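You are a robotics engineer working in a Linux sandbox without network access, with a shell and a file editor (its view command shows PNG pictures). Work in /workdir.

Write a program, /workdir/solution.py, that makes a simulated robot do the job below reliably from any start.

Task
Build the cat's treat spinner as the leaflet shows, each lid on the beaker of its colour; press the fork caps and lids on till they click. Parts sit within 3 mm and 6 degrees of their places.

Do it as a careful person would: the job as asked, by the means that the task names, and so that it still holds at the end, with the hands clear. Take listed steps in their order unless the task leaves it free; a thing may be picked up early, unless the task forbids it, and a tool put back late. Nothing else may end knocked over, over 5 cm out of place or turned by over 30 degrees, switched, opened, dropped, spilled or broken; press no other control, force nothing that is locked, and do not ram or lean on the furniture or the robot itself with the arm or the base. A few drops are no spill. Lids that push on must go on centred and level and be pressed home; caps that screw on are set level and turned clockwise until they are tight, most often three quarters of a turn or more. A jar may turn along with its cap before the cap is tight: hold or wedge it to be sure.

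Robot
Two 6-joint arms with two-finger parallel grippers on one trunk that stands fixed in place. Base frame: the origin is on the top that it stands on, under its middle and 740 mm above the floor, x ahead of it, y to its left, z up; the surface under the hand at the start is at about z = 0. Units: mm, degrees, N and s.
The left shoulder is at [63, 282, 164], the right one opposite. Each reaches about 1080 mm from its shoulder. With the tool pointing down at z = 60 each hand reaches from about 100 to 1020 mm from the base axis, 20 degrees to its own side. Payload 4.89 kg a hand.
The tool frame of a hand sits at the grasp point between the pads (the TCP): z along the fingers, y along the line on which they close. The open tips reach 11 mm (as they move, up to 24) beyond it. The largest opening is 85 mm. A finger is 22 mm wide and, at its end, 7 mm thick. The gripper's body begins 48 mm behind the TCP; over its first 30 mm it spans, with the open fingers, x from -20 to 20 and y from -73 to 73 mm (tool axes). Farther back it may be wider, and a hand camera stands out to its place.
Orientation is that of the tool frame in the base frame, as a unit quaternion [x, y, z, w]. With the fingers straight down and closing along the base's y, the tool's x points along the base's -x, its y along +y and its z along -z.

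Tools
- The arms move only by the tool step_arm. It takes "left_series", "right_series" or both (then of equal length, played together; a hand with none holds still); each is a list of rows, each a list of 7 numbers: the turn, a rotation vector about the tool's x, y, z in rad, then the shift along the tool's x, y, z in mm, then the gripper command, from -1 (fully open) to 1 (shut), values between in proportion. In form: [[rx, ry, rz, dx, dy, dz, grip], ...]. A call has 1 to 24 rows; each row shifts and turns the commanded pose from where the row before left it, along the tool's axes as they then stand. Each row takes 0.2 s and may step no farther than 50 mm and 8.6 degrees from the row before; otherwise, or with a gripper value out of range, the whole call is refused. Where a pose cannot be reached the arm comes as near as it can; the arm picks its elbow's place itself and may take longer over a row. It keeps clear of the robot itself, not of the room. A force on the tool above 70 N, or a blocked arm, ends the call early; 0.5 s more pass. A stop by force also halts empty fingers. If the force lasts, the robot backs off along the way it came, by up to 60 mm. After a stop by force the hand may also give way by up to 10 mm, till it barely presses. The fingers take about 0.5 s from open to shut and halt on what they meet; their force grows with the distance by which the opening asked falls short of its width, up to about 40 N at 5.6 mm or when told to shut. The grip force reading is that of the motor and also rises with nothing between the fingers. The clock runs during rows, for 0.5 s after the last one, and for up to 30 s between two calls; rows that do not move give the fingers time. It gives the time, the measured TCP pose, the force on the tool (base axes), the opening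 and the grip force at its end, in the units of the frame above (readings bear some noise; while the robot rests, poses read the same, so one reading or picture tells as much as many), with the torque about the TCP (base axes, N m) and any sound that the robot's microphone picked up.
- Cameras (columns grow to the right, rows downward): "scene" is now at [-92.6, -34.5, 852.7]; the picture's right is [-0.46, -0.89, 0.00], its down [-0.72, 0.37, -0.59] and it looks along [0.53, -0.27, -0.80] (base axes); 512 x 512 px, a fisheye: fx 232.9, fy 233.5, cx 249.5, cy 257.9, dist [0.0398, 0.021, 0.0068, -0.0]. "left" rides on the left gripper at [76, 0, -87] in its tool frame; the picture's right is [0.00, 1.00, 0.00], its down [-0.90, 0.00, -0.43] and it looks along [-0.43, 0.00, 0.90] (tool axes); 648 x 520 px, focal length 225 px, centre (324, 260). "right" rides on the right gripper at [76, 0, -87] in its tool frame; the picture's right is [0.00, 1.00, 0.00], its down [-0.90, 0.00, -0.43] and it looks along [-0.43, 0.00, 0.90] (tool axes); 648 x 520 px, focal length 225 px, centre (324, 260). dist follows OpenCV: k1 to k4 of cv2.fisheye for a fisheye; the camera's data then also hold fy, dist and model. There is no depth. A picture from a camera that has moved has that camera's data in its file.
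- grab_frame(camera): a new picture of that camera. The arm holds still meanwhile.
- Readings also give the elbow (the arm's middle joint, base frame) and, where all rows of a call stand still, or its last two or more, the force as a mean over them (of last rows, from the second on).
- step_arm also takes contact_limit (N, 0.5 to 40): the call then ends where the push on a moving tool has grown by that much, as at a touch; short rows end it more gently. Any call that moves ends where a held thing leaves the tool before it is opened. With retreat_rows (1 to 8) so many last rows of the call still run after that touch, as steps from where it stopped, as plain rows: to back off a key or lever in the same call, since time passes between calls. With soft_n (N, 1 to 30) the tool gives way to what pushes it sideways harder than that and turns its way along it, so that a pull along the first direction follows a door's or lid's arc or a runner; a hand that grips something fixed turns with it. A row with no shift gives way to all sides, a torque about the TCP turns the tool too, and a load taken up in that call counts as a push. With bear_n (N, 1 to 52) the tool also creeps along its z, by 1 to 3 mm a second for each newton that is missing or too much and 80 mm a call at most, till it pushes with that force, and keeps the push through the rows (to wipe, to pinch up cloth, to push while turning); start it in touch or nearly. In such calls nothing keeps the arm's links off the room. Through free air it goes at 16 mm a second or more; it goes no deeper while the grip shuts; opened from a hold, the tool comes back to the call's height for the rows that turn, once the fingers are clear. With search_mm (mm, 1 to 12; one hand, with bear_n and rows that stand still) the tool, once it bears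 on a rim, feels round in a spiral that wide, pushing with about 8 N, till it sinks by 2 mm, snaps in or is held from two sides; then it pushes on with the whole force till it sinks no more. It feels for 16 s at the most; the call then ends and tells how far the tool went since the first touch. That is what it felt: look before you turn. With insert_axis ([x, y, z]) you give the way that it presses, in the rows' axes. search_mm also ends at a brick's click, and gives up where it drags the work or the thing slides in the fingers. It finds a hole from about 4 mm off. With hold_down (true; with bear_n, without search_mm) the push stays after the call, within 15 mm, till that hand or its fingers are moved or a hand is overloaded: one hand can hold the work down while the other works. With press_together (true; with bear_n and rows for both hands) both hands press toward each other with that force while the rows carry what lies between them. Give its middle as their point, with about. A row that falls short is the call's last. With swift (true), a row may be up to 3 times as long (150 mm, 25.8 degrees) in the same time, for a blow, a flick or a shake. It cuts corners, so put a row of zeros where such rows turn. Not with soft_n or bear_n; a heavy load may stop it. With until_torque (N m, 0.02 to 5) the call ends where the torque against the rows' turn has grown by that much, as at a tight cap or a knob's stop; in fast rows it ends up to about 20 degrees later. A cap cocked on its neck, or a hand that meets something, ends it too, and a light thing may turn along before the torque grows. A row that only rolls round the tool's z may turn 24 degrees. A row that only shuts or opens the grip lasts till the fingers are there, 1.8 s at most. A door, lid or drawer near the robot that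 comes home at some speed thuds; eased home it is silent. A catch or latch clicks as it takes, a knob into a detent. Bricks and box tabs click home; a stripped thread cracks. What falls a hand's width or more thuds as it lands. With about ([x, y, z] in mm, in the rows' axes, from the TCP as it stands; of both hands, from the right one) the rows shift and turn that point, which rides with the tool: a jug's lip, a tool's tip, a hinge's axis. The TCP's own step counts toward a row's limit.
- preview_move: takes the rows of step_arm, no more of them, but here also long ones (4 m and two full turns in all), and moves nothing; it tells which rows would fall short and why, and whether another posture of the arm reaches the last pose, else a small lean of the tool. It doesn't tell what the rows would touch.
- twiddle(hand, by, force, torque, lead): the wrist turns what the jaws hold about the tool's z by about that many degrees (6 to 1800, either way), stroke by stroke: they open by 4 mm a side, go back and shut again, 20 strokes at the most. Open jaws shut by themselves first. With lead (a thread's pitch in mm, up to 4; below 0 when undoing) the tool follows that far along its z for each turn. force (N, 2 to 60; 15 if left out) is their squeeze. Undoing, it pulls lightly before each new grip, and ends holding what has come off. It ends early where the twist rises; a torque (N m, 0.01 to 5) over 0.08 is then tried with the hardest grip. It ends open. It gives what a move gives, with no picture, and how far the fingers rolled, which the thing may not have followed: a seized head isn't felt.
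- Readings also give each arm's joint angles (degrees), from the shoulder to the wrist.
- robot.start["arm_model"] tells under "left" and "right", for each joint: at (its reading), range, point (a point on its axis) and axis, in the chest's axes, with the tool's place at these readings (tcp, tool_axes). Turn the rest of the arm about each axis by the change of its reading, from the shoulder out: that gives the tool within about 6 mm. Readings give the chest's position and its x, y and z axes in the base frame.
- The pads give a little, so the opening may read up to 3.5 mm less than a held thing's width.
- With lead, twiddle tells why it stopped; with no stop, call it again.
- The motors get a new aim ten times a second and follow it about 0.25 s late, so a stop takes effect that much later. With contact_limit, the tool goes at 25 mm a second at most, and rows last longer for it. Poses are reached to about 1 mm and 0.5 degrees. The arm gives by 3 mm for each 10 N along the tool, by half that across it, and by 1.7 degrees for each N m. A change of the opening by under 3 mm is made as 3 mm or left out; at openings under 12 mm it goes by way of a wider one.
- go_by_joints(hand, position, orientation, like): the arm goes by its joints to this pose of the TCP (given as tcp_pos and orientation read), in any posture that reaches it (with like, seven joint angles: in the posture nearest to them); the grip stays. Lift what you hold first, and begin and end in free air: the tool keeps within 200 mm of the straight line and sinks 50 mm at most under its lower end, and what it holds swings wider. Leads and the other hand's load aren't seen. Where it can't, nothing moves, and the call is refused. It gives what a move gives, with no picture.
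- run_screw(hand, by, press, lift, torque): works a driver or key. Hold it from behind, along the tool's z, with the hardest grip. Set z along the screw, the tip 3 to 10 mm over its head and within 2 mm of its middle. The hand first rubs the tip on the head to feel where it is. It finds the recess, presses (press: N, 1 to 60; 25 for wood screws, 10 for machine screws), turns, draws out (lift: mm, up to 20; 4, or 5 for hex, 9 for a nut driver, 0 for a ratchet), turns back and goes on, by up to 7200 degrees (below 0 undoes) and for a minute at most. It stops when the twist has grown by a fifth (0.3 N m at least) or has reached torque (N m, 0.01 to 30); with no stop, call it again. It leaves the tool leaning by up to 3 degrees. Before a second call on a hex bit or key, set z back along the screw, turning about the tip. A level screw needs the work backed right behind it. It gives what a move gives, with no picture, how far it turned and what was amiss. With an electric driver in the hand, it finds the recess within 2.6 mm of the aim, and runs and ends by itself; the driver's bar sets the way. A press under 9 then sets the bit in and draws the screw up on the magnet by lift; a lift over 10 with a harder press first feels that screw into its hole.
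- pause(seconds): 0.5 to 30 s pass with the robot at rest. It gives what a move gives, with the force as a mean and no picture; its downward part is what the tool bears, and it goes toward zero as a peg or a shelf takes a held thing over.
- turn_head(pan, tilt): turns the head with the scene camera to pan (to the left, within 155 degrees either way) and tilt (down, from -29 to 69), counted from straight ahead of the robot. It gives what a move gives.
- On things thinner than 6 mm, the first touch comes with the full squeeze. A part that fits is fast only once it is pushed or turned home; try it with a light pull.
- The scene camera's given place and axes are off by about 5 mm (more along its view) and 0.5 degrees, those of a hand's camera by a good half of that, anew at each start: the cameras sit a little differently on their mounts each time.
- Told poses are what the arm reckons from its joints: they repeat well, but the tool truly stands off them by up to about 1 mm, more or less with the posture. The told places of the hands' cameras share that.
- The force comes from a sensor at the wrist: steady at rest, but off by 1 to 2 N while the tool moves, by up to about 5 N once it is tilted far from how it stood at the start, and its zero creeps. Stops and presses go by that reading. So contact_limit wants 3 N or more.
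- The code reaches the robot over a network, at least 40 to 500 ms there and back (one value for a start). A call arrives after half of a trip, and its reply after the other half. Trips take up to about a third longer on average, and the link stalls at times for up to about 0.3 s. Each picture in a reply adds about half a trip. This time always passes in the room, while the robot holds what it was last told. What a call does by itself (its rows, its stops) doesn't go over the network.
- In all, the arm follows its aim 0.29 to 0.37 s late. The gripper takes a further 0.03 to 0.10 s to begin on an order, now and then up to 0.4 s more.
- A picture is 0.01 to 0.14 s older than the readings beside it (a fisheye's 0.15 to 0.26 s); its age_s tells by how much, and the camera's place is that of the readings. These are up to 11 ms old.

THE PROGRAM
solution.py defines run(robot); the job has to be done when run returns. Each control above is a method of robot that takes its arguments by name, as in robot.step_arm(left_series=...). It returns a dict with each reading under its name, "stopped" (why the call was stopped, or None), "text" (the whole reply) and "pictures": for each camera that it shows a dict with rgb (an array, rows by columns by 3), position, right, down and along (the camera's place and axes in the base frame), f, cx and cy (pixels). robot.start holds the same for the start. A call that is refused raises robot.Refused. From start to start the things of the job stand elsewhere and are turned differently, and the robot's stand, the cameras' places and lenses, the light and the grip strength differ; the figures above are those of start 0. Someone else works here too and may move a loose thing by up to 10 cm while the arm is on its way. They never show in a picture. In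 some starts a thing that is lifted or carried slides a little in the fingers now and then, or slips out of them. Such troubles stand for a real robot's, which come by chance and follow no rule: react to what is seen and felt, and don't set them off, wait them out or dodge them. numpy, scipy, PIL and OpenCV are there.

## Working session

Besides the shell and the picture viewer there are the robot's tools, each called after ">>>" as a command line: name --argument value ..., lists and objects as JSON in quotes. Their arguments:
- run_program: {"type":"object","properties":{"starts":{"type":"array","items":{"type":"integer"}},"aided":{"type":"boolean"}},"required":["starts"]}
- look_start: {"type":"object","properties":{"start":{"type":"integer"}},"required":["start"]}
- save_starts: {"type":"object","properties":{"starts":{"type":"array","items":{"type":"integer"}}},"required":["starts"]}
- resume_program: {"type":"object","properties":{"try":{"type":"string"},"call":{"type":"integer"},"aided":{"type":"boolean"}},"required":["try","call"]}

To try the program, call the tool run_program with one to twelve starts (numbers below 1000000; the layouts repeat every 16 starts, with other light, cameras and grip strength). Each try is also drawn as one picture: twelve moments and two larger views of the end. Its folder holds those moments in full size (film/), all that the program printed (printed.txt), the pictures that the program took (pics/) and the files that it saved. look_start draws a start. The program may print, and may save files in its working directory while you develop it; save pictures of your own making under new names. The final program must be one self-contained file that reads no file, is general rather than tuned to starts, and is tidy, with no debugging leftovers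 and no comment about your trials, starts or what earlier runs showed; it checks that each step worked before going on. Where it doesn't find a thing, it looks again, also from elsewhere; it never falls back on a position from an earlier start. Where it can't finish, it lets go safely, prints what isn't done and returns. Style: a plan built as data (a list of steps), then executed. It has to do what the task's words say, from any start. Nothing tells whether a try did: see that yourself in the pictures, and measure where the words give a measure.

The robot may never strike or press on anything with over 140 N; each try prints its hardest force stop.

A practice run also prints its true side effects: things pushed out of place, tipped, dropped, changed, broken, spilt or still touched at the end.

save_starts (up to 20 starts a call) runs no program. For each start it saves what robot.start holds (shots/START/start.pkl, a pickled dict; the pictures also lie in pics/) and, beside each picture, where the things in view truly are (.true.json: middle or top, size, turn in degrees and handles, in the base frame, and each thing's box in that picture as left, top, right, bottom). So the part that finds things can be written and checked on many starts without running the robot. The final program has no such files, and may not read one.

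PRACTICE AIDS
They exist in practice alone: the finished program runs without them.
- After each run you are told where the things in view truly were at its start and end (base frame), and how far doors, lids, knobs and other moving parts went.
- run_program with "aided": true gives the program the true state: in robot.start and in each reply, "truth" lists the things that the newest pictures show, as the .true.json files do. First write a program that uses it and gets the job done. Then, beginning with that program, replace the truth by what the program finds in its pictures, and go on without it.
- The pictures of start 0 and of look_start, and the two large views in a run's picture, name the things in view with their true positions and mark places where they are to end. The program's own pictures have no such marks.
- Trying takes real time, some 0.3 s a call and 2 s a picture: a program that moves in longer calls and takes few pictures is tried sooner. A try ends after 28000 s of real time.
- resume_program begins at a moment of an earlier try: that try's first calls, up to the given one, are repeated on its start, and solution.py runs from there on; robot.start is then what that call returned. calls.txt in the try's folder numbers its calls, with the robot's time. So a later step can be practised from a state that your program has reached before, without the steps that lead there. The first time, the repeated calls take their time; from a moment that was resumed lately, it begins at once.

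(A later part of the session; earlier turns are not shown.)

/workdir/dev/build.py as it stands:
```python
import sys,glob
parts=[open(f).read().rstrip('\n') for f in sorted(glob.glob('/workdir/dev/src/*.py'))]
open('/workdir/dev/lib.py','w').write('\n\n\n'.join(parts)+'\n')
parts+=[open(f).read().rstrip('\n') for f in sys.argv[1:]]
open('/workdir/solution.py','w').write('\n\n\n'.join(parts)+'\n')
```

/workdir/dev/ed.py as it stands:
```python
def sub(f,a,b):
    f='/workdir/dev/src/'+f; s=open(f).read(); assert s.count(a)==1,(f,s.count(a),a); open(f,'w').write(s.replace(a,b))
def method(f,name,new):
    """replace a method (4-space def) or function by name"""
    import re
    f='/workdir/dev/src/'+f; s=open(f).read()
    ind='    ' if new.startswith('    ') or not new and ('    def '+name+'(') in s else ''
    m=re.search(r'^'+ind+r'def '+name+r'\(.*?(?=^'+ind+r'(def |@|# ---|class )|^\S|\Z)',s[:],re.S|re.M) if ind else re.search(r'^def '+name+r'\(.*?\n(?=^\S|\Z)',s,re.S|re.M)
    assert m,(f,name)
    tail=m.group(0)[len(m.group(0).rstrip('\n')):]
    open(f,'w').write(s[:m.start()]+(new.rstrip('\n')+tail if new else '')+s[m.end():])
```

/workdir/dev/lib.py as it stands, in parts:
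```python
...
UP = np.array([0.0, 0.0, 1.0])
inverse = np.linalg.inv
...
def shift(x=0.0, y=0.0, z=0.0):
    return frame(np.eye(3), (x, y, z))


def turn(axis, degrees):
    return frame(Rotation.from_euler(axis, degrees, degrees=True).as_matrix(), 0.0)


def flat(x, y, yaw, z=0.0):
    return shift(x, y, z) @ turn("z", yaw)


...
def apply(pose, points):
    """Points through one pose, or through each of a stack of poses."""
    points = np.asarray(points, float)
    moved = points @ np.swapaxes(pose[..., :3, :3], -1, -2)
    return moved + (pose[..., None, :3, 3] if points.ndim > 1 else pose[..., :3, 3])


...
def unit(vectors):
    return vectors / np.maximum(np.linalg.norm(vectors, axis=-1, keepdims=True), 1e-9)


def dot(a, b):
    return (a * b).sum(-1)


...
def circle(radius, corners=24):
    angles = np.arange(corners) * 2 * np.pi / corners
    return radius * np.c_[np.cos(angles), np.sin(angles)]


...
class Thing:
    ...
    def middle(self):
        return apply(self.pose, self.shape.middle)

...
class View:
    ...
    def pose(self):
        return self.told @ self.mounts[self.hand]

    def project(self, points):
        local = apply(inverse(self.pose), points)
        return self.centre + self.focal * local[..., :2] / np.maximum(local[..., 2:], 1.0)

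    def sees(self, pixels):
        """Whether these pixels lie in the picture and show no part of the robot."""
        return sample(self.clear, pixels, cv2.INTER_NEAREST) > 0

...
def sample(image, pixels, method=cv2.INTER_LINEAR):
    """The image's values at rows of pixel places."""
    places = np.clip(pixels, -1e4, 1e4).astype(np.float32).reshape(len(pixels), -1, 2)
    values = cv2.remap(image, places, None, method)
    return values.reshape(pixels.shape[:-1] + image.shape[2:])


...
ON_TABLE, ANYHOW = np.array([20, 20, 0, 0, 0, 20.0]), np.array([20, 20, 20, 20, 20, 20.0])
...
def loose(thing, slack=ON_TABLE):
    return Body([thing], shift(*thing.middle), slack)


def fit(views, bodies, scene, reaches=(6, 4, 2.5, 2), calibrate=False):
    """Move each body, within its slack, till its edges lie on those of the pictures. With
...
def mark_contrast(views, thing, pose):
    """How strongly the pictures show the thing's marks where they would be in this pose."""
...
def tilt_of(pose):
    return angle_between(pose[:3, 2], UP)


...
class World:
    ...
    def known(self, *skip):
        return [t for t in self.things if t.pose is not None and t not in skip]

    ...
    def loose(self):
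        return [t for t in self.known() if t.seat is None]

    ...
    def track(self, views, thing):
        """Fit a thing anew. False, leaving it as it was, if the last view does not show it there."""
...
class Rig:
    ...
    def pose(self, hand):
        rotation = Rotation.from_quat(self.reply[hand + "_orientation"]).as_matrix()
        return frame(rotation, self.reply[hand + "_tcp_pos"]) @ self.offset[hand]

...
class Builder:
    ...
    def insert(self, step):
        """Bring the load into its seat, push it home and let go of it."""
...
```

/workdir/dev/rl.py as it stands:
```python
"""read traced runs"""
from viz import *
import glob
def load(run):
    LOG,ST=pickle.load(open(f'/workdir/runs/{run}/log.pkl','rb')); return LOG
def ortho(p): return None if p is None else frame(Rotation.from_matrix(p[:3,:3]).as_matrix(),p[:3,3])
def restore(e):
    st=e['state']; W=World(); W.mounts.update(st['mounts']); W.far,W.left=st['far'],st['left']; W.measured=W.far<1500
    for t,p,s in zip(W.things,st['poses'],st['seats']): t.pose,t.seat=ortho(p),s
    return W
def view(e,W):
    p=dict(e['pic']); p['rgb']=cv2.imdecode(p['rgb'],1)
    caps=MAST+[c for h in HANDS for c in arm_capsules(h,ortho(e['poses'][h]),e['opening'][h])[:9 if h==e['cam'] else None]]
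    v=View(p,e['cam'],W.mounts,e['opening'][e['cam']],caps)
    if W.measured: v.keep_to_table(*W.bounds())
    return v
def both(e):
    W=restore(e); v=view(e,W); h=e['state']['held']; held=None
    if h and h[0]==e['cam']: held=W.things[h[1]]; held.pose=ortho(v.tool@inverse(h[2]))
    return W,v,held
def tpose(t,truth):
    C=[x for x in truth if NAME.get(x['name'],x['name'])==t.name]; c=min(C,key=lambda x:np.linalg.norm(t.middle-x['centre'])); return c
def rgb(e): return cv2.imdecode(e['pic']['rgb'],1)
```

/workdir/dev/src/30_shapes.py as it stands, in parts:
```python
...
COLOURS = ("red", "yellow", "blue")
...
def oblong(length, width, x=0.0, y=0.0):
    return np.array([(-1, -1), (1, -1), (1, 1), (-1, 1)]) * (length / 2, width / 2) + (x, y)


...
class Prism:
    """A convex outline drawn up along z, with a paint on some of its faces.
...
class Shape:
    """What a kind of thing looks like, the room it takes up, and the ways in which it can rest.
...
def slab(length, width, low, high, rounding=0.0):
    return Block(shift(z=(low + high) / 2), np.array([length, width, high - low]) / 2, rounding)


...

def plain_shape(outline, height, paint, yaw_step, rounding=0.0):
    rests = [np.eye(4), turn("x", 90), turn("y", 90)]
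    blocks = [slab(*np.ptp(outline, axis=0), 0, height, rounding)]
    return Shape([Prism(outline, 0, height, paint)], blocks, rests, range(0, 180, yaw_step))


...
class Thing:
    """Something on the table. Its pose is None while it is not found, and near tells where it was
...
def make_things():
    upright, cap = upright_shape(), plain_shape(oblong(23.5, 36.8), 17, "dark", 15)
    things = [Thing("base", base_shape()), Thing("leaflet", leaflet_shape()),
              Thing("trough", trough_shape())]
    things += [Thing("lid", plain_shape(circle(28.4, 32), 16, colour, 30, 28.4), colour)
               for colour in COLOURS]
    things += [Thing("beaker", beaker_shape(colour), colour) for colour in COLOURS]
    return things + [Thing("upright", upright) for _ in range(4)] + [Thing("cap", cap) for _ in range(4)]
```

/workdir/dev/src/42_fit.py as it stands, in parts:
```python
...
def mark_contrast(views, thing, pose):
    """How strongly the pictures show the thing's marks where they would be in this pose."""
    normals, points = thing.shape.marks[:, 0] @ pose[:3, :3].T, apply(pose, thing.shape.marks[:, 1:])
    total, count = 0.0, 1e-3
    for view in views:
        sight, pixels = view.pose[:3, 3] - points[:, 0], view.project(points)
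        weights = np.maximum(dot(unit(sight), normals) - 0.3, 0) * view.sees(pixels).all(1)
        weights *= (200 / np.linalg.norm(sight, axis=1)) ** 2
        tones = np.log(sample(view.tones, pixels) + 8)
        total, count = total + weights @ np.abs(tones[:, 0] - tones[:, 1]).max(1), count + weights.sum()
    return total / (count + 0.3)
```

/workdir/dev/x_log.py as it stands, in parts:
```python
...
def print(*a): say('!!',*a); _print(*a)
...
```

View /workdir/view/s.png

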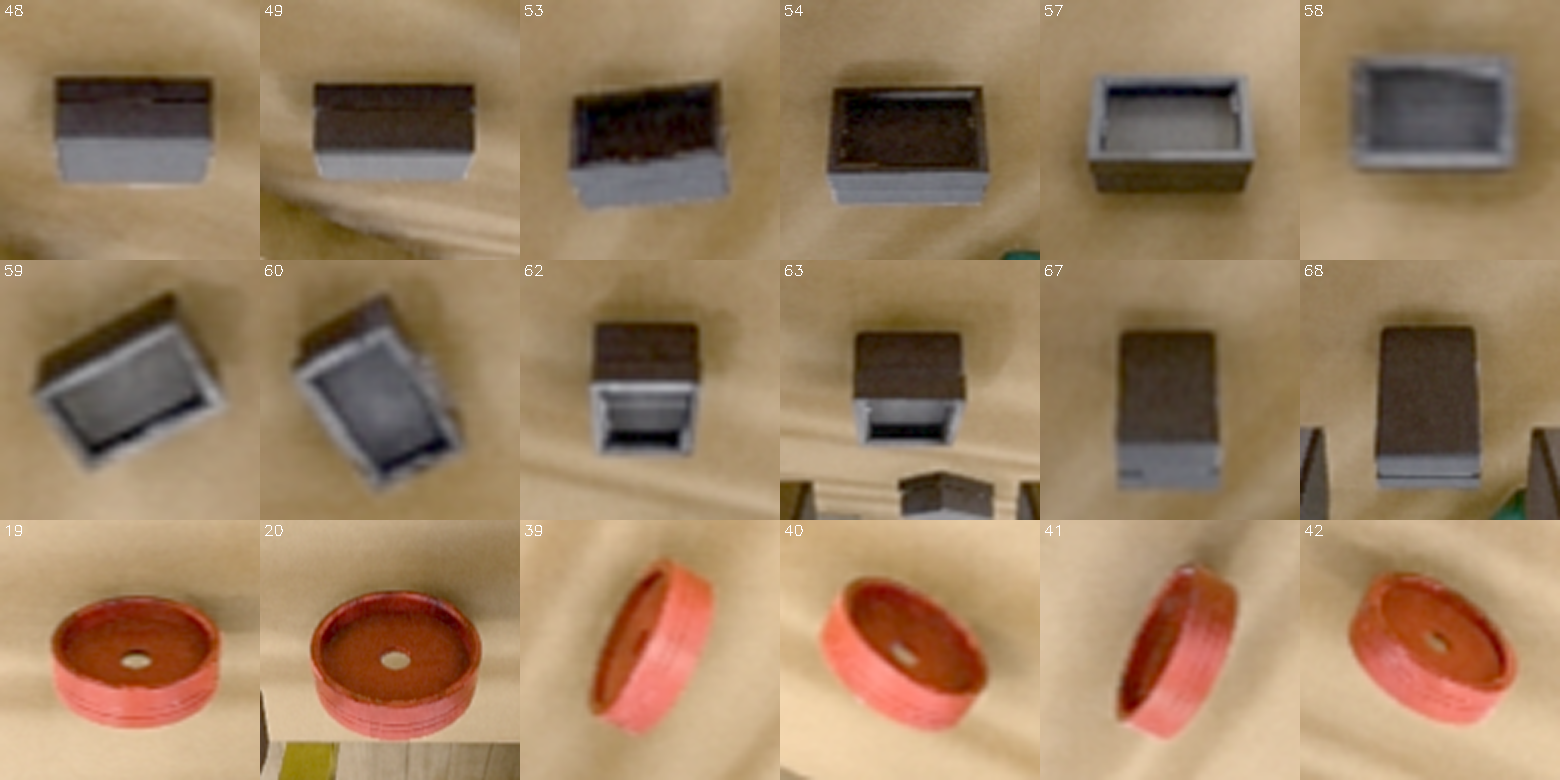

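```bash
cd /workdir && grep -v "^    \." runs/021_start2/trace.txt | cut -c1-130 | grep -E "STEP|pics to" | tail -7; cat > /tmp/t3.py <<'E'
import sys; sys.path.insert(0,'/workdir/dev')
from rl import *
def prof(run,idx,name):
    L=load(run); W=restore(L[idx[0]]); t=[x for x in W.things if x.name==name][0]; V=[view(L[i],W) for i in idx]
    t.pose=flat(*t.middle[:2],0); fit(V,[loose(t,ON_TABLE*(1,1,1,1,1,0))],W.known(),(5,3,2)); c=tpose(t,L[idx[0]]['truth']); out=[]
    for d in np.arange(2,12.):
        ring=circle(1,24); n=np.c_[-ring,np.ones(24)]/2**.5
        t.shape.marks=np.array([(n[k],(*ring[k]*25.2,16-d+1.3),(*ring[k]*23.9,16-d)) for k in range(24)])
        tot=cnt=0
        for v in V:
            P=apply(t.pose,t.shape.marks[:,1:]); s=unit(v.pose[:3,3]-P[:,0]); w=np.maximum(dot(s,np.c_[-ring,0*ring[:,0]])-.2,0)*v.sees(v.project(P)).all(1)
            to=np.log(sample(v.tones,v.project(P))+8); tot+=w@(to[:,1]-to[:,0]).mean(1); cnt+=w.sum()
        out.append(tot/(cnt+.01))
    print(run,idx,name,'tilt',c['tilt'],np.round(out,2))
prof('021_start8',[89,90,91,92],'yellow lid'); prof('021_start8',[93],'yellow lid'); prof('021_start8',[94],'yellow lid'); prof('021_start8',[72],'yellow lid'); prof('021_start8',[73],'yellow lid'); prof('021_start8',[14,15],'red lid')
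for run in ('020_start0','020_start3'):
    L=load(run); i=0
    while i<len(L)-3:
        if L[i]['name']=='examine':
            W=restore(L[i]); p=np.mean([L[i+k]['poses'][L[i+k]['cam']][:3,3] for k in range(3)],0)
            for t in W.things[3:6]:
                if t.seat is None and t.pose is not None and np.linalg.norm((t.middle-p)[:2])<160: prof(run,[i,i+1,i+2],t.name)
            i+=3
        i+=1
E
python3 /tmp/t3.py
```

```text
STEP flip cap 1 call 234 pic 72
STEP flip yellow lid 0 call 244 pic 74
  pics to 89 [561.2, -363.3, 8.0] ([-1.8, -0.3, 0.0], 0, 0.0, 180)
STEP flip yellow lid 1 call 309 pic 89
STEP flip red beaker 0 call 355 pic 99
  pics to 108 [434.5, -425.7, 40.0] ([-1.5, 0.3, 0.0], -0.2, 0.0, 0)
STEP flip red beaker 1 call 381 pic 108
021_start8 [89, 90, 91, 92] yellow lid tilt 180 [-0.55 -0.41 -0.19  0.03  0.2   0.29  0.28  0.22  0.14  0.06]
021_start8 [93] yellow lid tilt 180 [-0.62 -0.22 -0.03  0.04  0.22  0.44  0.33  0.04 -0.05 -0.01]
021_start8 [94] yellow lid tilt 180 [-0.24 -0.07 -0.07 -0.08  0.16  0.56  0.26 -0.03  0.11  0.19]
021_start8 [72] yellow lid tilt 0 [-1.09 -0.65  0.4   0.92  0.7   0.28  0.05  0.01  0.03  0.06]
021_start8 [73] yellow lid tilt 0 [-1.12 -0.32  0.27  0.91  0.77  0.16  0.03  0.06  0.06 -0.12]
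021_start8 [14, 15] red lid tilt 0 [-1.11 -0.3   0.77  1.13  0.58  0.19  0.07  0.05  0.04 -0.01]
020_start0 [94, 95, 96] blue lid tilt 0 [-0.31 -0.22 -0.11 -0.03  0.03  0.06  0.07  0.06  0.06  0.05]
020_start0 [100, 101, 102] blue lid tilt 0 [-0.32 -0.23 -0.12 -0.03  0.01  0.04  0.05  0.04  0.04  0.05]
```

```bash
cd /workdir && cat > /tmp/e.py <<'E'
import sys,re; sys.path.insert(0,'/workdir/dev')
from ed import *
method('30_shapes.py','plain_shape','''def recess_marks(outline, mouth, depth, span):
    """Marks on the wall and the floor of a recess, which goes in from a height by a signed depth."""
    way = np.sign(depth) * UP
    inward = np.cross(UP, unit(np.c_[np.roll(outline, -1, 0) - outline, np.zeros(len(outline))]))
    corners = np.c_[(np.roll(outline, -1, 0) + outline) / 2, np.full(len(outline), mouth + depth)]
    return [(unit(across - 0.7 * way), corner - span * way, corner + span * across)
            for corner, across in zip(corners, inward)]


def cap_shape():
    rests = [np.eye(4), turn("x", 90), turn("y", 90)]
    return Shape([Prism(oblong(23.5, 36.8), 0, 17, "dark")], [slab(23.5, 36.8, 0, 17)], rests,
                 range(0, 180, 15), recess_marks(oblong(18, 30.5), 0, 6, 2.5))


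def lid_shape(colour):
    marks = recess_marks(circle(25.4), 0, 7.3, 1.3) + recess_marks(circle(25.4), 16, -5, 1.3)
    return Shape([Prism(circle(28.4, 32), 0, 16, colour)], [slab(56.8, 56.8, 0, 16, 28.4)],
                 [np.eye(4), turn("x", 90)], range(0, 180, 15), marks)
''')
sub('30_shapes.py','plain_shape(oblong(23.5, 36.8), 17, "dark", 15)','cap_shape()')
sub('30_shapes.py','''    things += [Thing("lid", plain_shape(circle(28.4, 32), 16, colour, 30, 28.4), colour)
               for colour in COLOURS]
''','''    things += [Thing("lid", lid_shape(colour), colour) for colour in COLOURS]
''')
E
python3 /tmp/e.py; python3 dev/build.py; cat > dev/t_marks.py <<'E'
from rl import *
def fl(t): return t.pose@shift(*t.shape.middle)@turn('x',180)@shift(*-t.shape.middle)
def gain(V,t): return mark_contrast(V,t,fl(t))-mark_contrast(V,t,t.pose)
if __name__=='__main__':
  for run in sys.argv[1:]:
    L=load(run); out={}
    if run.startswith('021'):
        for i,e in enumerate(L):
            if e['name'] not in('take','examine') or e['state']['held']: continue
            W=restore(e); v=view(e,W); C=[t for t in W.loose() if t.kind in('cap','lid') and np.linalg.norm(t.middle-v.tool[:3,3])<(160 if e['name']=='take' else 250)]
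            if not C: continue
            t=min(C,key=lambda t:np.linalg.norm(v.project(t.middle[None])[0]-(324,260)))
            if W.track([v],t): print('%d%s %s m%d t%d %.2f'%(i,e['name'][0],t.kind,tilt_of(t.pose),tpose(t,e['truth'])['tilt'],gain([v],t)),end=' | ')
        print(); continue
    W=restore(L[14]); V=[view(e,W) for e in L[:14]]
    print(run,'survey',' '.join('%s%.2f'%(t.name[0],gain(V,t)) for t in W.loose() if len(t.shape.marks)))
    for i,e in enumerate(L):
        if e['name']!='take' or e['state']['held']: continue
        W=restore(e); v=view(e,W); C=[t for t in W.loose() if np.linalg.norm(t.middle-v.tool[:3,3])<200]
        if not C: continue
        t=min(C,key=lambda t:np.linalg.norm(apply(inverse(v.tool),t.middle)[:2]))
        if len(t.shape.marks) and W.track([v],t): out.setdefault(t.kind,[]).append(round(gain([v],t),2))
    for k in out: print('  ',k,np.array(out[k]))
E
python3 dev/t_marks.py 021_start8 > /tmp/a.txt & python3 dev/t_marks.py 020_start0 020_start3 017_start2; wait; cat /tmp/a.txt
```

```text
020_start0 survey r-0.10 y-0.12 b-0.12 u-0.86 u-0.77 u-0.71 u-0.80 c0.03 c0.02 c0.05 c0.03
   upright [-1.03 -0.8  -1.02 -1.16 -0.91 -0.78 -0.89 -0.78]
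   cap [0.02 0.01 0.01 0.01 0.02 0.02 0.04 0.03]
   lid [ 0.06 -0.36 -0.18 -0.09 -0.07 -0.11 -0.09 -0.15 -0.13 -0.29]
020_start3 survey r-0.11 y-0.08 b-0.17 u-0.62 u-0.80 u-0.72 u-0.92 c0.04 c0.03 c0.03 c0.03
   upright [-1.05 -0.85 -1.34 -0.87 -1.   -0.75 -1.16 -0.87]
   cap [0.03 0.04 0.02 0.05 0.03 0.03 0.01 0.02]
   lid [-0.03 -0.2  -0.08 -0.08 -0.03 -0.06 -0.25 -0.04]
017_start2 survey r-0.19 y-0.22 b-0.16 u-0.51 u-0.72 u-0.63 u-0.80 c0.06 c0.04 c0.02 c0.03
   upright [-1.39 -0.7  -1.34 -0.65 -0.82 -0.86 -0.87 -0.76]
   cap [0.01 0.02 0.01 0.03 0.01 0.04 0.04 0.02 0.03 0.03 0.02 0.02]
   lid [-0.07 -0.12  0.04 -0.28 -0.08 -0.18]
14t lid m180 t0 0.84 | 15t lid m180 t0 1.11 | 19t lid m89 t90 0.06 | 20t lid m89 t90 0.16 | 24t lid m89 t90 0.02 | 25t lid m89 t90 0.15 | 29t lid m90 t90 0.09 | 30t lid m89 t90 0.23 | 34t lid m89 t90 0.04 | 35t lid m89 t90 0.19 | 39e lid m89 t90 0.23 | 40e lid m90 t90 0.04 | 41e lid m90 t90 0.18 | 42e lid m89 t90 0.16 | 43t lid m90 t90 -0.11 | 44t lid m90 t90 -0.21 | 48t cap m180 t0 0.05 | 49t cap m180 t0 -0.46 | 53t cap m89 t90 0.28 | 54t cap m89 t90 0.26 | 58e cap m0 t180 0.16 | 59e cap m0 t180 0.17 | 60e cap m0 t180 0.14 | 61e cap m0 t180 0.21 | 62t cap m180 t180 -0.60 | 63t cap m180 t180 -0.80 | 67t cap m89 t90 0.22 | 68t cap m89 t90 0.14 | 72t lid m180 t0 0.98 | 73t lid m180 t0 1.00 | 77t lid m89 t90 -0.11 | 78t lid m89 t90 0.05 | 79t lid m90 t90 -0.01 | 83t lid m90 t90 -0.07 | 84t lid m90 t90 0.00 | 85t lid m90 t90 0.03 | 89e lid m0 t180 0.01 | 90e lid m0 t180 -0.11 | 91e lid m0 t180 -0.04 | 92e lid m0 t180 0.12 | 93t lid m180 t180 -0.38 | 94t lid m180 t180 -0.38 | 98t lid m89 t90 -0.09 | 99t lid m89 t90 -0.10 | 
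```

```bash
cd /workdir && cat > /tmp/e.py <<'E'
import sys,re; sys.path.insert(0,'/workdir/dev')
from ed import *
sub('42_fit.py','''        total, count = total + weights @ np.abs(tones[:, 0] - tones[:, 1]).max(1), count + weights.sum()
''','''        total, count = total + np.abs(weights @ (tones[:, 0] - tones[:, 1])).max(), count + weights.sum()
''')
E
python3 /tmp/e.py; python3 dev/build.py; python3 dev/t_marks.py 021_start8 021_start2 > /tmp/a.txt & python3 dev/t_marks.py 020_start0 020_start3 017_start2; wait; cat /tmp/a.txt | sed 's/ lid / /g'
```

```text
020_start0 survey r-0.08 y-0.08 b-0.10 u-0.86 u-0.80 u-0.72 u-0.89 c0.03 c0.02 c0.04 c0.02
   upright [-1.03 -0.78 -1.02 -1.14 -0.91 -0.77 -0.89 -0.78]
   cap [0.02 0.01 0.01 0.01 0.01 0.02 0.04 0.01]
   lid [-0.35 -0.29 -0.18 -0.1  -0.1  -0.14 -0.09 -0.15 -0.16 -0.08]
020_start3 survey r-0.11 y-0.14 b-0.19 u-0.62 u-0.81 u-0.72 u-0.93 c0.03 c0.03 c0.02 c0.03
   upright [-1.05 -0.84 -1.34 -0.87 -1.   -0.73 -1.16 -0.87]
   cap [0.02 0.02 0.   0.05 0.03 0.02 0.   0.01]
   lid [-0.21 -0.05 -0.32  0.09 -0.03 -0.28 -0.28  0.13]
017_start2 survey r-0.16 y-0.21 b-0.13 u-0.52 u-0.73 u-0.68 u-0.82 c0.05 c0.03 c0.01 c0.02
   upright [-1.39 -0.69 -1.34 -0.65 -0.82 -0.85 -0.87 -0.74]
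   cap [0.01 0.02 0.01 0.   0.   0.01 0.03 0.01 0.03 0.02 0.01 0.01]
   lid [-0.07 -0.38 -0.1  -0.14 -0.3  -0.05]
14t m180 t0 0.83 | 15t m180 t0 1.14 | 19t m89 t90 0.02 | 20t m89 t90 -0.01 | 24t m89 t90 -0.00 | 25t m89 t90 0.06 | 29t m90 t90 0.01 | 30t m89 t90 0.15 | 34t m89 t90 0.06 | 35t m89 t90 0.01 | 39e m89 t90 0.28 | 40e m90 t90 0.03 | 41e m90 t90 0.09 | 42e m89 t90 0.20 | 43t m90 t90 -0.06 | 44t m90 t90 -0.20 | 48t cap m180 t0 0.05 | 49t cap m180 t0 -0.46 | 53t cap m89 t90 0.17 | 54t cap m89 t90 0.17 | 58e cap m0 t180 0.16 | 59e cap m0 t180 0.17 | 60e cap m0 t180 0.13 | 61e cap m0 t180 0.20 | 62t cap m180 t180 -0.60 | 63t cap m180 t180 -0.80 | 67t cap m89 t90 0.22 | 68t cap m89 t90 0.08 | 72t m180 t0 0.99 | 73t m180 t0 1.00 | 77t m89 t90 -0.09 | 78t m89 t90 -0.03 | 79t m90 t90 0.03 | 83t m90 t90 -0.13 | 84t m90 t90 -0.03 | 85t m90 t90 0.00 | 89e m0 t180 0.01 | 90e m0 t180 -0.07 | 91e m0 t180 0.01 | 92e m0 t180 0.11 | 93t m180 t180 -0.45 | 94t m180 t180 -0.32 | 98t m89 t90 -0.02 | 99t m89 t90 -0.11 | 
14t m180 t0 0.69 | 15t m180 t0 0.95 | 21e cap m0 t0 0.01 | 22e cap m0 t0 0.01 | 42e cap m0 t0 0.01 | 43e cap m0 t0 0.01 | 61t m90 t90 0.00 | 62t m90 t90 -0.40 | 74t m180 t0 0.70 | 75t m180 t0 0.87 | 79t m90 t90 0.19 | 80t m90 t90 -0.10 | 81t m90 t90 0.02 | 85e m0 t180 -0.08 | 86e m0 t180 -0.19 | 87e m0 t180 -0.20 | 88e m0 t180 0.04 | 89t m180 t180 -0.38 | 90t m180 t180 -0.36 | 94t m89 t90 -0.15 | 95t m89 t90 -0.10 | 99t m0 t0 -0.10 | 102e m0 t0 -0.23 | 103e m0 t0 -0.23 | 106e m0 t0 -0.18 | 107e m0 t0 -0.17 | 108t m0 t0 -0.24 | 111e m0 t0 -0.26 | 112e m0 t0 -0.18 | 
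```

```bash
cd /workdir && wc -l dev/src/*.py
```

```text
   27 dev/src/00_head.py
   87 dev/src/10_geometry.py
  230 dev/src/20_arm.py
  205 dev/src/30_shapes.py
  119 dev/src/40_view.py
  140 dev/src/42_fit.py
   51 dev/src/44_find.py
  231 dev/src/46_world.py
   75 dev/src/50_rig.py
  241 dev/src/60_planner.py
  409 dev/src/70_builder.py
   38 dev/src/80_plan.py
 1853 total
```

```bash
cd /workdir && cat dev/src/00_head.py dev/src/10_geometry.py dev/src/20_arm.py
```

```text
"""Build the cat's treat spinner: trough, uprights, beakers, fork caps and lids go onto its base.

Lengths are in mm, angles in degrees, and poses are 4 x 4 matrices in the robot's base frame.
"""
import contextlib
import functools
import itertools
from collections import namedtuple

import cv2
import numpy as np
from scipy.spatial.transform import Rotation

HANDS = ("left", "right")
OTHER = {"left": "right", "right": "left"}


class Trouble(Exception):
    """A step did not go as planned, but may be tried again."""


class NoWay(Trouble):
    """An arm finds no clear way to a pose, and has not moved."""


class Impasse(Exception):
    """The job cannot go on."""
# ---------------------------------------------------------------- geometry

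UP = np.array([0.0, 0.0, 1.0])
inverse = np.linalg.inv


def frame(rotation, position):
    pose = np.eye(4)
    pose[:3, :3], pose[:3, 3] = rotation, position
    return pose


def shift(x=0.0, y=0.0, z=0.0):
    return frame(np.eye(3), (x, y, z))


def turn(axis, degrees):
    return frame(Rotation.from_euler(axis, degrees, degrees=True).as_matrix(), 0.0)


def flat(x, y, yaw, z=0.0):
    return shift(x, y, z) @ turn("z", yaw)


def twist(vector):
    """The pose given by a shift and a rotation vector in degrees."""
    return frame(Rotation.from_rotvec(np.radians(vector[3:6])).as_matrix(), vector[:3])


def untwist(pose):
    return np.r_[pose[:3, 3], Rotation.from_matrix(pose[:3, :3]).as_rotvec(degrees=True)]


def apply(pose, points):
    """Points through one pose, or through each of a stack of poses."""
    points = np.asarray(points, float)
    moved = points @ np.swapaxes(pose[..., :3, :3], -1, -2)
    return moved + (pose[..., None, :3, 3] if points.ndim > 1 else pose[..., :3, 3])


def blend(first, last, share):
    """The pose that lies this share of the way from one pose to another."""
    return first @ twist(share * untwist(inverse(first) @ last))


def yaw_of(pose):
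    return np.degrees(np.arctan2(pose[1, 0], pose[0, 0]))


def angle_between(a, b):
    return np.degrees(np.arccos(np.clip(unit(a) @ unit(b), -1, 1)))


def unit(vectors):
    return vectors / np.maximum(np.linalg.norm(vectors, axis=-1, keepdims=True), 1e-9)


def dot(a, b):
    return (a * b).sum(-1)


DOWN = turn("y", 180)


def tool_pose(x, y, z, yaw=0.0, pitch=0.0):
    """Fingers down; the camera trails along the yaw, and the pitch swings the tips forward."""
    return flat(x, y, yaw, z) @ turn("y", -pitch) @ DOWN


Block = namedtuple("Block", "pose half rounding")


def block_distance(points, block):
    """Signed distance to a box whose upright edges are rounded."""
    local = np.abs((points - block.pose[:3, 3]) @ block.pose[:3, :3]) - block.half
    side = local[..., :2] + block.rounding
    across = (np.linalg.norm(np.maximum(side, 0), axis=-1) + np.minimum(side.max(-1), 0)
              - block.rounding)
    along = local[..., 2]
    outside = np.hypot(np.maximum(across, 0), np.maximum(along, 0))
    return outside + np.minimum(np.maximum(across, along), 0)


def segment_distance(points, start, end):
    span = end - start
    share = np.clip(dot(points - start, span) / np.maximum(dot(span, span), 1e-9), 0, 1)
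    return np.linalg.norm(points - start - share[..., None] * span, axis=-1)
# ---------------------------------------------------------------- the robot's shape

MIRROR = {"left": np.array([1.0, -1.0, 1.0]), "right": np.ones(3)}
SHOULDER = np.array([60.0, -420.0, 164.0])
UPPER_ARM, FOREARM, WRIST_SIDEWAYS, WRIST_FORWARD, WRIST_TO_TCP = 425.0, 392.0, 134.0, 100.0, 242.0
JOINT_LOW = np.radians([-150, -88, 14, -60, 20, -173])
JOINT_HIGH = np.radians([150, 100, 161, 265, 160, 173])
JOINT_WEIGHTS = np.array([4, 4, 3, 2, 2, 1])
ACROSS_TRUNK, PAN_MARGIN = np.radians([115, 5])
LINK_RADIUS = dict(foot=75, column=60, housing=60, upper=50, elbow=55, forearm=38,
                   wrist1=40, wrist2=40, wrist3=40)
LINK_BALLS = dict(upper=9, elbow=4, forearm=10, wrist1=4, wrist2=4, wrist3=3)
# The room that the robot keeps between an arm's hand or wrist and the links nearer its foot.
HAND_MARGIN = dict(foot=22, column=26, housing=28, upper=18, forearm=12)
WRIST_MARGIN = dict(column=42, housing=44, upper=42)
ARM_MARGIN, LEAST_ROOM, AMPLE_ROOM, TRAVEL_HEIGHT = 38, 2.0, 6.0, 160.0
# The room wanted under way to the robot itself, to the things and to the table; the second will do.
WAY_ROOMS, MOST_GROWTH = ([0.0, 18.0, 140.0], [0.0, 7.0, 20.0]), 300
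MAST = [(np.array([10.0, 0, 0]), np.array([-208.0, 0, 860]), 44.0),
        (np.array([-12.0, 0, 0]), np.array([-12.0, 0, 65]), 58.0)]
FULL_OPENING = 85.0
PAD_HALF = 11.0


def tip_reach(opening):
    """How far the finger tips stand beyond the TCP."""
    return np.sqrt(57.0 ** 2 - (opening / 2 - 6.0) ** 2) - 33.0


def hand_balls(opening):
    """The gripper and its camera as rows of x, y, z and radius in the tool frame."""
    tip, half = tip_reach(opening), opening / 2
    balls = [(0, 0, z, 42) for z in (-100, -125, -150)] + [(78, 0, -95, 25), (50, 0, -112, 25)]
    balls += [(0, y, -68, 22) for y in (-52, -26, 0, 26, 52)]
    for side in (-1, 1):
        balls += [(x, side * (half + 3.5), tip - 3.5, 3.5) for x in (-8, 0, 8)]
        balls += [(x, side * (half + 5), tip - 13, 5.5) for x in (-6, 6)]
        balls += [(x, side * (half + 9), tip - 26, 9) for x in (-4, 4)]
        balls += [(x, side * (half + 13), tip - 46, 14) for x in (-5, 5)]
        balls += [(0, side * 36, -90, 27)]
    return np.array(balls, float)


def joints_for(hand, poses):
    """The elbow-up joint angles (rad) for a stack of tool poses; NaN where there are none."""
    poses, mirror = np.asarray(poses), MIRROR[hand]
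    x, z = poses[:, :3, 0] * mirror, poses[:, :3, 2] * mirror
    wrist = poses[:, :3, 3] * mirror - SHOULDER - WRIST_TO_TCP * z
    with np.errstate(invalid="ignore"):
        pan = (np.arctan2(wrist[:, 1], wrist[:, 0])
               - np.arcsin(WRIST_SIDEWAYS / np.hypot(wrist[:, 0], wrist[:, 1])))
        ahead = np.c_[np.cos(pan), np.sin(pan), 0 * pan]
        inward = np.cross(UP, ahead)
        axis = unit(np.cross(z, inward))
        joint = wrist - WRIST_FORWARD * axis
        out, high = dot(joint, ahead), joint[:, 2]
        elbow = np.arccos((out ** 2 + high ** 2 - UPPER_ARM ** 2 - FOREARM ** 2)
                          / (2 * UPPER_ARM * FOREARM))
        lift = np.arctan2(out, high) - np.arctan2(FOREARM * np.sin(elbow),
                                                  UPPER_ARM + FOREARM * np.cos(elbow))
        nod = lift + elbow - np.arctan2(-axis[:, 2], dot(axis, ahead))
        swing = np.arccos(dot(z, inward))
        roll = np.arctan2(dot(np.cross(-axis, x), z), dot(-axis, x))
    return np.c_[pan, lift, elbow, nod, swing, roll]


def skeleton(hand, joints):
    """For a stack of joint angles: the tool poses, and the two ends of each link."""
    pan, lift, elbow, nod, swing, roll = np.asarray(joints).T[..., None]
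    ahead = np.c_[np.cos(pan), np.sin(pan), 0 * pan]
    inward, up = np.cross(UP, ahead), UP + 0 * pan
    bend = UPPER_ARM * (np.sin(lift) * ahead + np.cos(lift) * up)
    end = bend + FOREARM * (np.sin(lift + elbow) * ahead + np.cos(lift + elbow) * up)
    axis = np.cos(lift + elbow - nod) * ahead - np.sin(lift + elbow - nod) * up
    z = np.cos(swing) * inward + np.sin(swing) * np.cross(inward, axis)
    x = -np.cos(roll) * axis - np.sin(roll) * np.cross(z, axis)
    side = end + WRIST_SIDEWAYS * inward
    wrist = side + WRIST_FORWARD * axis
    links = dict(foot=(-164 * up, -130 * up), column=(-100 * up, 20 * up),
                 housing=(38 * inward, 158 * inward), upper=(138 * inward, 138 * inward + bend),
                 elbow=(bend + 27 * inward, bend + 147 * inward),
                 forearm=(bend + 7 * inward, end + 7 * inward), wrist1=(end - 6 * inward, side),
                 wrist2=(side - 10 * axis, wrist + 10 * axis), wrist3=(wrist - 20 * z, wrist + 60 * z))
    mirror = MIRROR[hand]
    poses = np.tile(np.eye(4), (len(pan), 1, 1))
    poses[:, :3, 0], poses[:, :3, 2] = x * mirror, z * mirror
    poses[:, :3, 1] = np.cross(z * mirror, x * mirror)
    poses[:, :3, 3] = (wrist + WRIST_TO_TCP * z + SHOULDER) * mirror
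    return poses, {name: [(p + SHOULDER) * mirror for p in ends] for name, ends in links.items()}


def link_balls(links, names):
    """Centres and radii of balls that fill the named links."""
    centres = [links[n][0] + share * (links[n][1] - links[n][0])
               for n in names for share in np.linspace(0, 1, LINK_BALLS[n])]
    radii = [LINK_RADIUS[n] for n in names for _ in range(LINK_BALLS[n])]
    return np.stack(centres, 1), np.array(radii, float)


def arm_capsules(hand, pose, opening):
    """One arm with its hand, as (start, end, radius) capsules."""
    links = skeleton(hand, joints_for(hand, [pose]))[1]
    capsules = [(a[0], b[0], LINK_RADIUS[name]) for name, (a, b) in links.items()]
    half = opening / 2 + 10
    parts = [((0, 0, -150), (0, 0, -100), 42), ((0, -52, -68), (0, 52, -68), 24),
             ((50, 0, -112), (78, 0, -95), 25)]
    parts += [((0, y, -45), (0, y, 10), 16) for y in (-half, half)]
    return capsules + [(apply(pose, a), apply(pose, b), radius) for a, b, radius in parts]


def free_pans(hand, pose, blocks):
    """Between which pans the arm can turn, from this pose, before its shoulder sweeps into something."""
    now = joints_for(hand, [pose])[0, 0]
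    pans = now + np.radians(np.arange(-300, 301, 2))
    ends = skeleton(hand, np.c_[pans, np.zeros((len(pans), 5))])[1]["housing"][1]
    gaps = np.min([block_distance(ends, block) for block in blocks], axis=0) - LINK_RADIUS["housing"]
    blocked = pans[gaps < min(gaps[len(pans) // 2], 0) - 1]
    return (min(blocked[blocked < now].max(initial=-np.inf) + PAN_MARGIN, now - 0.01),
            max(blocked[blocked > now].min(initial=np.inf) - PAN_MARGIN, now + 0.01))


def joint_line(first, last):
    """Closely spaced postures on the straight line in the joints, without the first."""
    return np.linspace(first, last, int(10 * np.abs((last - first) * JOINT_WEIGHTS).max()) + 3)[1:]


def connect(start, goal, clear):
    """The corners of a way between two postures on which all is clear; or None. Two trees of ways
    grow from the ends, at random and toward each other, till they meet."""
    def grow(tree, aim):
        way = min(tree, key=lambda way: np.linalg.norm((way[-1] - aim) * JOINT_WEIGHTS))
        line = joint_line(way[-1], aim)
        count = np.cumprod(clear(line)).sum()
        longer = [way + [posture] for posture in line[:count][::-4]]
        tree += longer
        return (longer + [way])[0], count == len(line)

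    rng, trees = np.random.default_rng(0), ([[start]], [[goal]])
    if clear(joint_line(start, goal)).all():
        return [start, goal]
    for attempt in range(MOST_GROWTH):
        side = attempt % 2
        stray = rng.normal(0, 0.15 + 0.5 * rng.random() * min(attempt / 60, 1), 6) * (1, 1, 1, 0.5, 0.5, 2)
        stray[3] += stray[1] + stray[2]
        ours = grow(trees[side], start + rng.random() * (goal - start) + stray)[0]
        theirs, met = grow(trees[1 - side], ours[-1])
        if met:
            return straightened((ours + theirs[-2::-1])[::1 - 2 * side], clear)
    return None


def straightened(way, clear):
    """A way with its corners cut as far as that is clear."""
    rest = [posture for a, b in zip(way, way[1:]) for posture in joint_line(a, b)[::-4][::-1]]
    corners = way[:1]
    while rest:
        index = next(k for k in reversed(range(len(rest)))
                     if k == 0 or clear(joint_line(corners[-1], rest[k])).all())
        corners, rest = corners + [rest[index]], rest[index + 1:]
    return corners


class Space:
    """What one arm has to keep clear of, given where it is, its opening and the load in its fingers."""

    def __init__(self, hand, pose, opening, blocks, capsules, load=None):
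        self.hand, self.blocks, self.capsules = hand, blocks, capsules
        self.balls = hand_balls(opening) if load is None else np.vstack([hand_balls(opening), load])
        low, high = free_pans(hand, pose, blocks)
        self.low, self.high = np.r_[max(low, JOINT_LOW[0]), JOINT_LOW[1:]], np.r_[min(high, JOINT_HIGH[0]), JOINT_HIGH[1:]]

    def clearance(self, joints):
        """Three rows: for each posture the room left to the robot itself and its joints' limits,
        to the things, and to the table."""
        limits = np.c_[joints - self.low, self.high - joints, ACROSS_TRUNK - joints[:, :2] @ (1, 0.75)].min(1)
        rooms, near = np.full((3, len(joints)), -99.0), limits > -0.1
        if not near.any():
            return rooms
        poses, links = skeleton(self.hand, joints[near])
        tool = apply(poses, self.balls[:, :3]), self.balls[:, 3]
        wrist = link_balls(links, ("wrist1", "wrist2", "wrist3"))
        arm = link_balls(links, ("upper", "elbow", "forearm"))
        centres = np.concatenate([tool[0], wrist[0], arm[0]], 1)
        radii = np.concatenate([tool[1], wrist[1], arm[1]])
        gaps = [segment_distance(centres, a, b) - radii - r for a, b, r in self.capsules]
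        for (points, sizes), margins in ((tool, HAND_MARGIN), (wrist, WRIST_MARGIN)):
            gaps += [segment_distance(points, links[n][0][:, None], links[n][1][:, None])
                     - sizes - LINK_RADIUS[n] - margin for n, margin in margins.items()]
        rooms[0, near] = np.minimum(np.concatenate(gaps, 1).min(1), 200 * limits[near])
        rooms[1, near] = np.min([(block_distance(centres, b) - radii).min(1) for b in self.blocks], 0)
        rooms[2, near] = (centres[..., 2] - radii)[:, :-len(arm[1])].min(1)
        return rooms

    def room(self, poses):
        """For each tool pose, the least room left; under LEAST_ROOM it should not be taken."""
        own, things, table = self.clearance(joints_for(self.hand, poses))
        return np.minimum.reduce([things, LEAST_ROOM + own / 2, 2.5 * table])

    def way_up(self, pose):
        """Poses that lead up to the height of travel, or as far as there is room: straight up if
        that is clear, else slanting back along the fingers."""
        rise = TRAVEL_HEIGHT - (apply(pose, self.balls[:, :3])[:, 2] - self.balls[:, 3]).min()
        if rise < 5:
            return [pose]
        back = pose[:3, 2] * (1, 1, 0) / min(pose[2, 2], -0.5)
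        ways = []
        for slant in (0, 0.5, 1):
            way = [shift(*(height * (UP + slant * back))) @ pose
                   for height in np.linspace(0, rise, int(rise / 12) + 2)]
            room = self.room(way)
            ways.append(way[:np.cumprod(room >= min(room[0] - 0.3, LEAST_ROOM)).sum()])
        return max(ways, key=len)

    def route(self, first, last):
        """A clear way up, across and down from one pose to another, as legs of tool poses; or None."""
        up, down = self.way_up(first), self.way_up(last)[::-1]
        ends = joints_for(self.hand, [up[-1], down[0]])
        rooms = self.clearance(ends)
        for wanted in WAY_ROOMS if rooms[:, 1].min() >= 0 else ():
            def clear(joints):
                places = skeleton(self.hand, joints)[0][:, :3, 3]
                near_ends = [rooms[:, [k]] - 1 + 0.1 * np.linalg.norm(places - end[:3, 3], axis=1)
                             for k, end in enumerate((up[-1], down[0]))]
                return (self.clearance(joints) >= np.minimum(np.minimum(*near_ends), np.c_[wanted])).all(0)

            corners = connect(*ends, clear)
            if corners:
                across = [list(skeleton(self.hand, joint_line(a, b))[0]) for a, b in zip(corners, corners[1:])]
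                return [leg for leg in [up[1:], *across, down[1:]] if leg]
        return None
```

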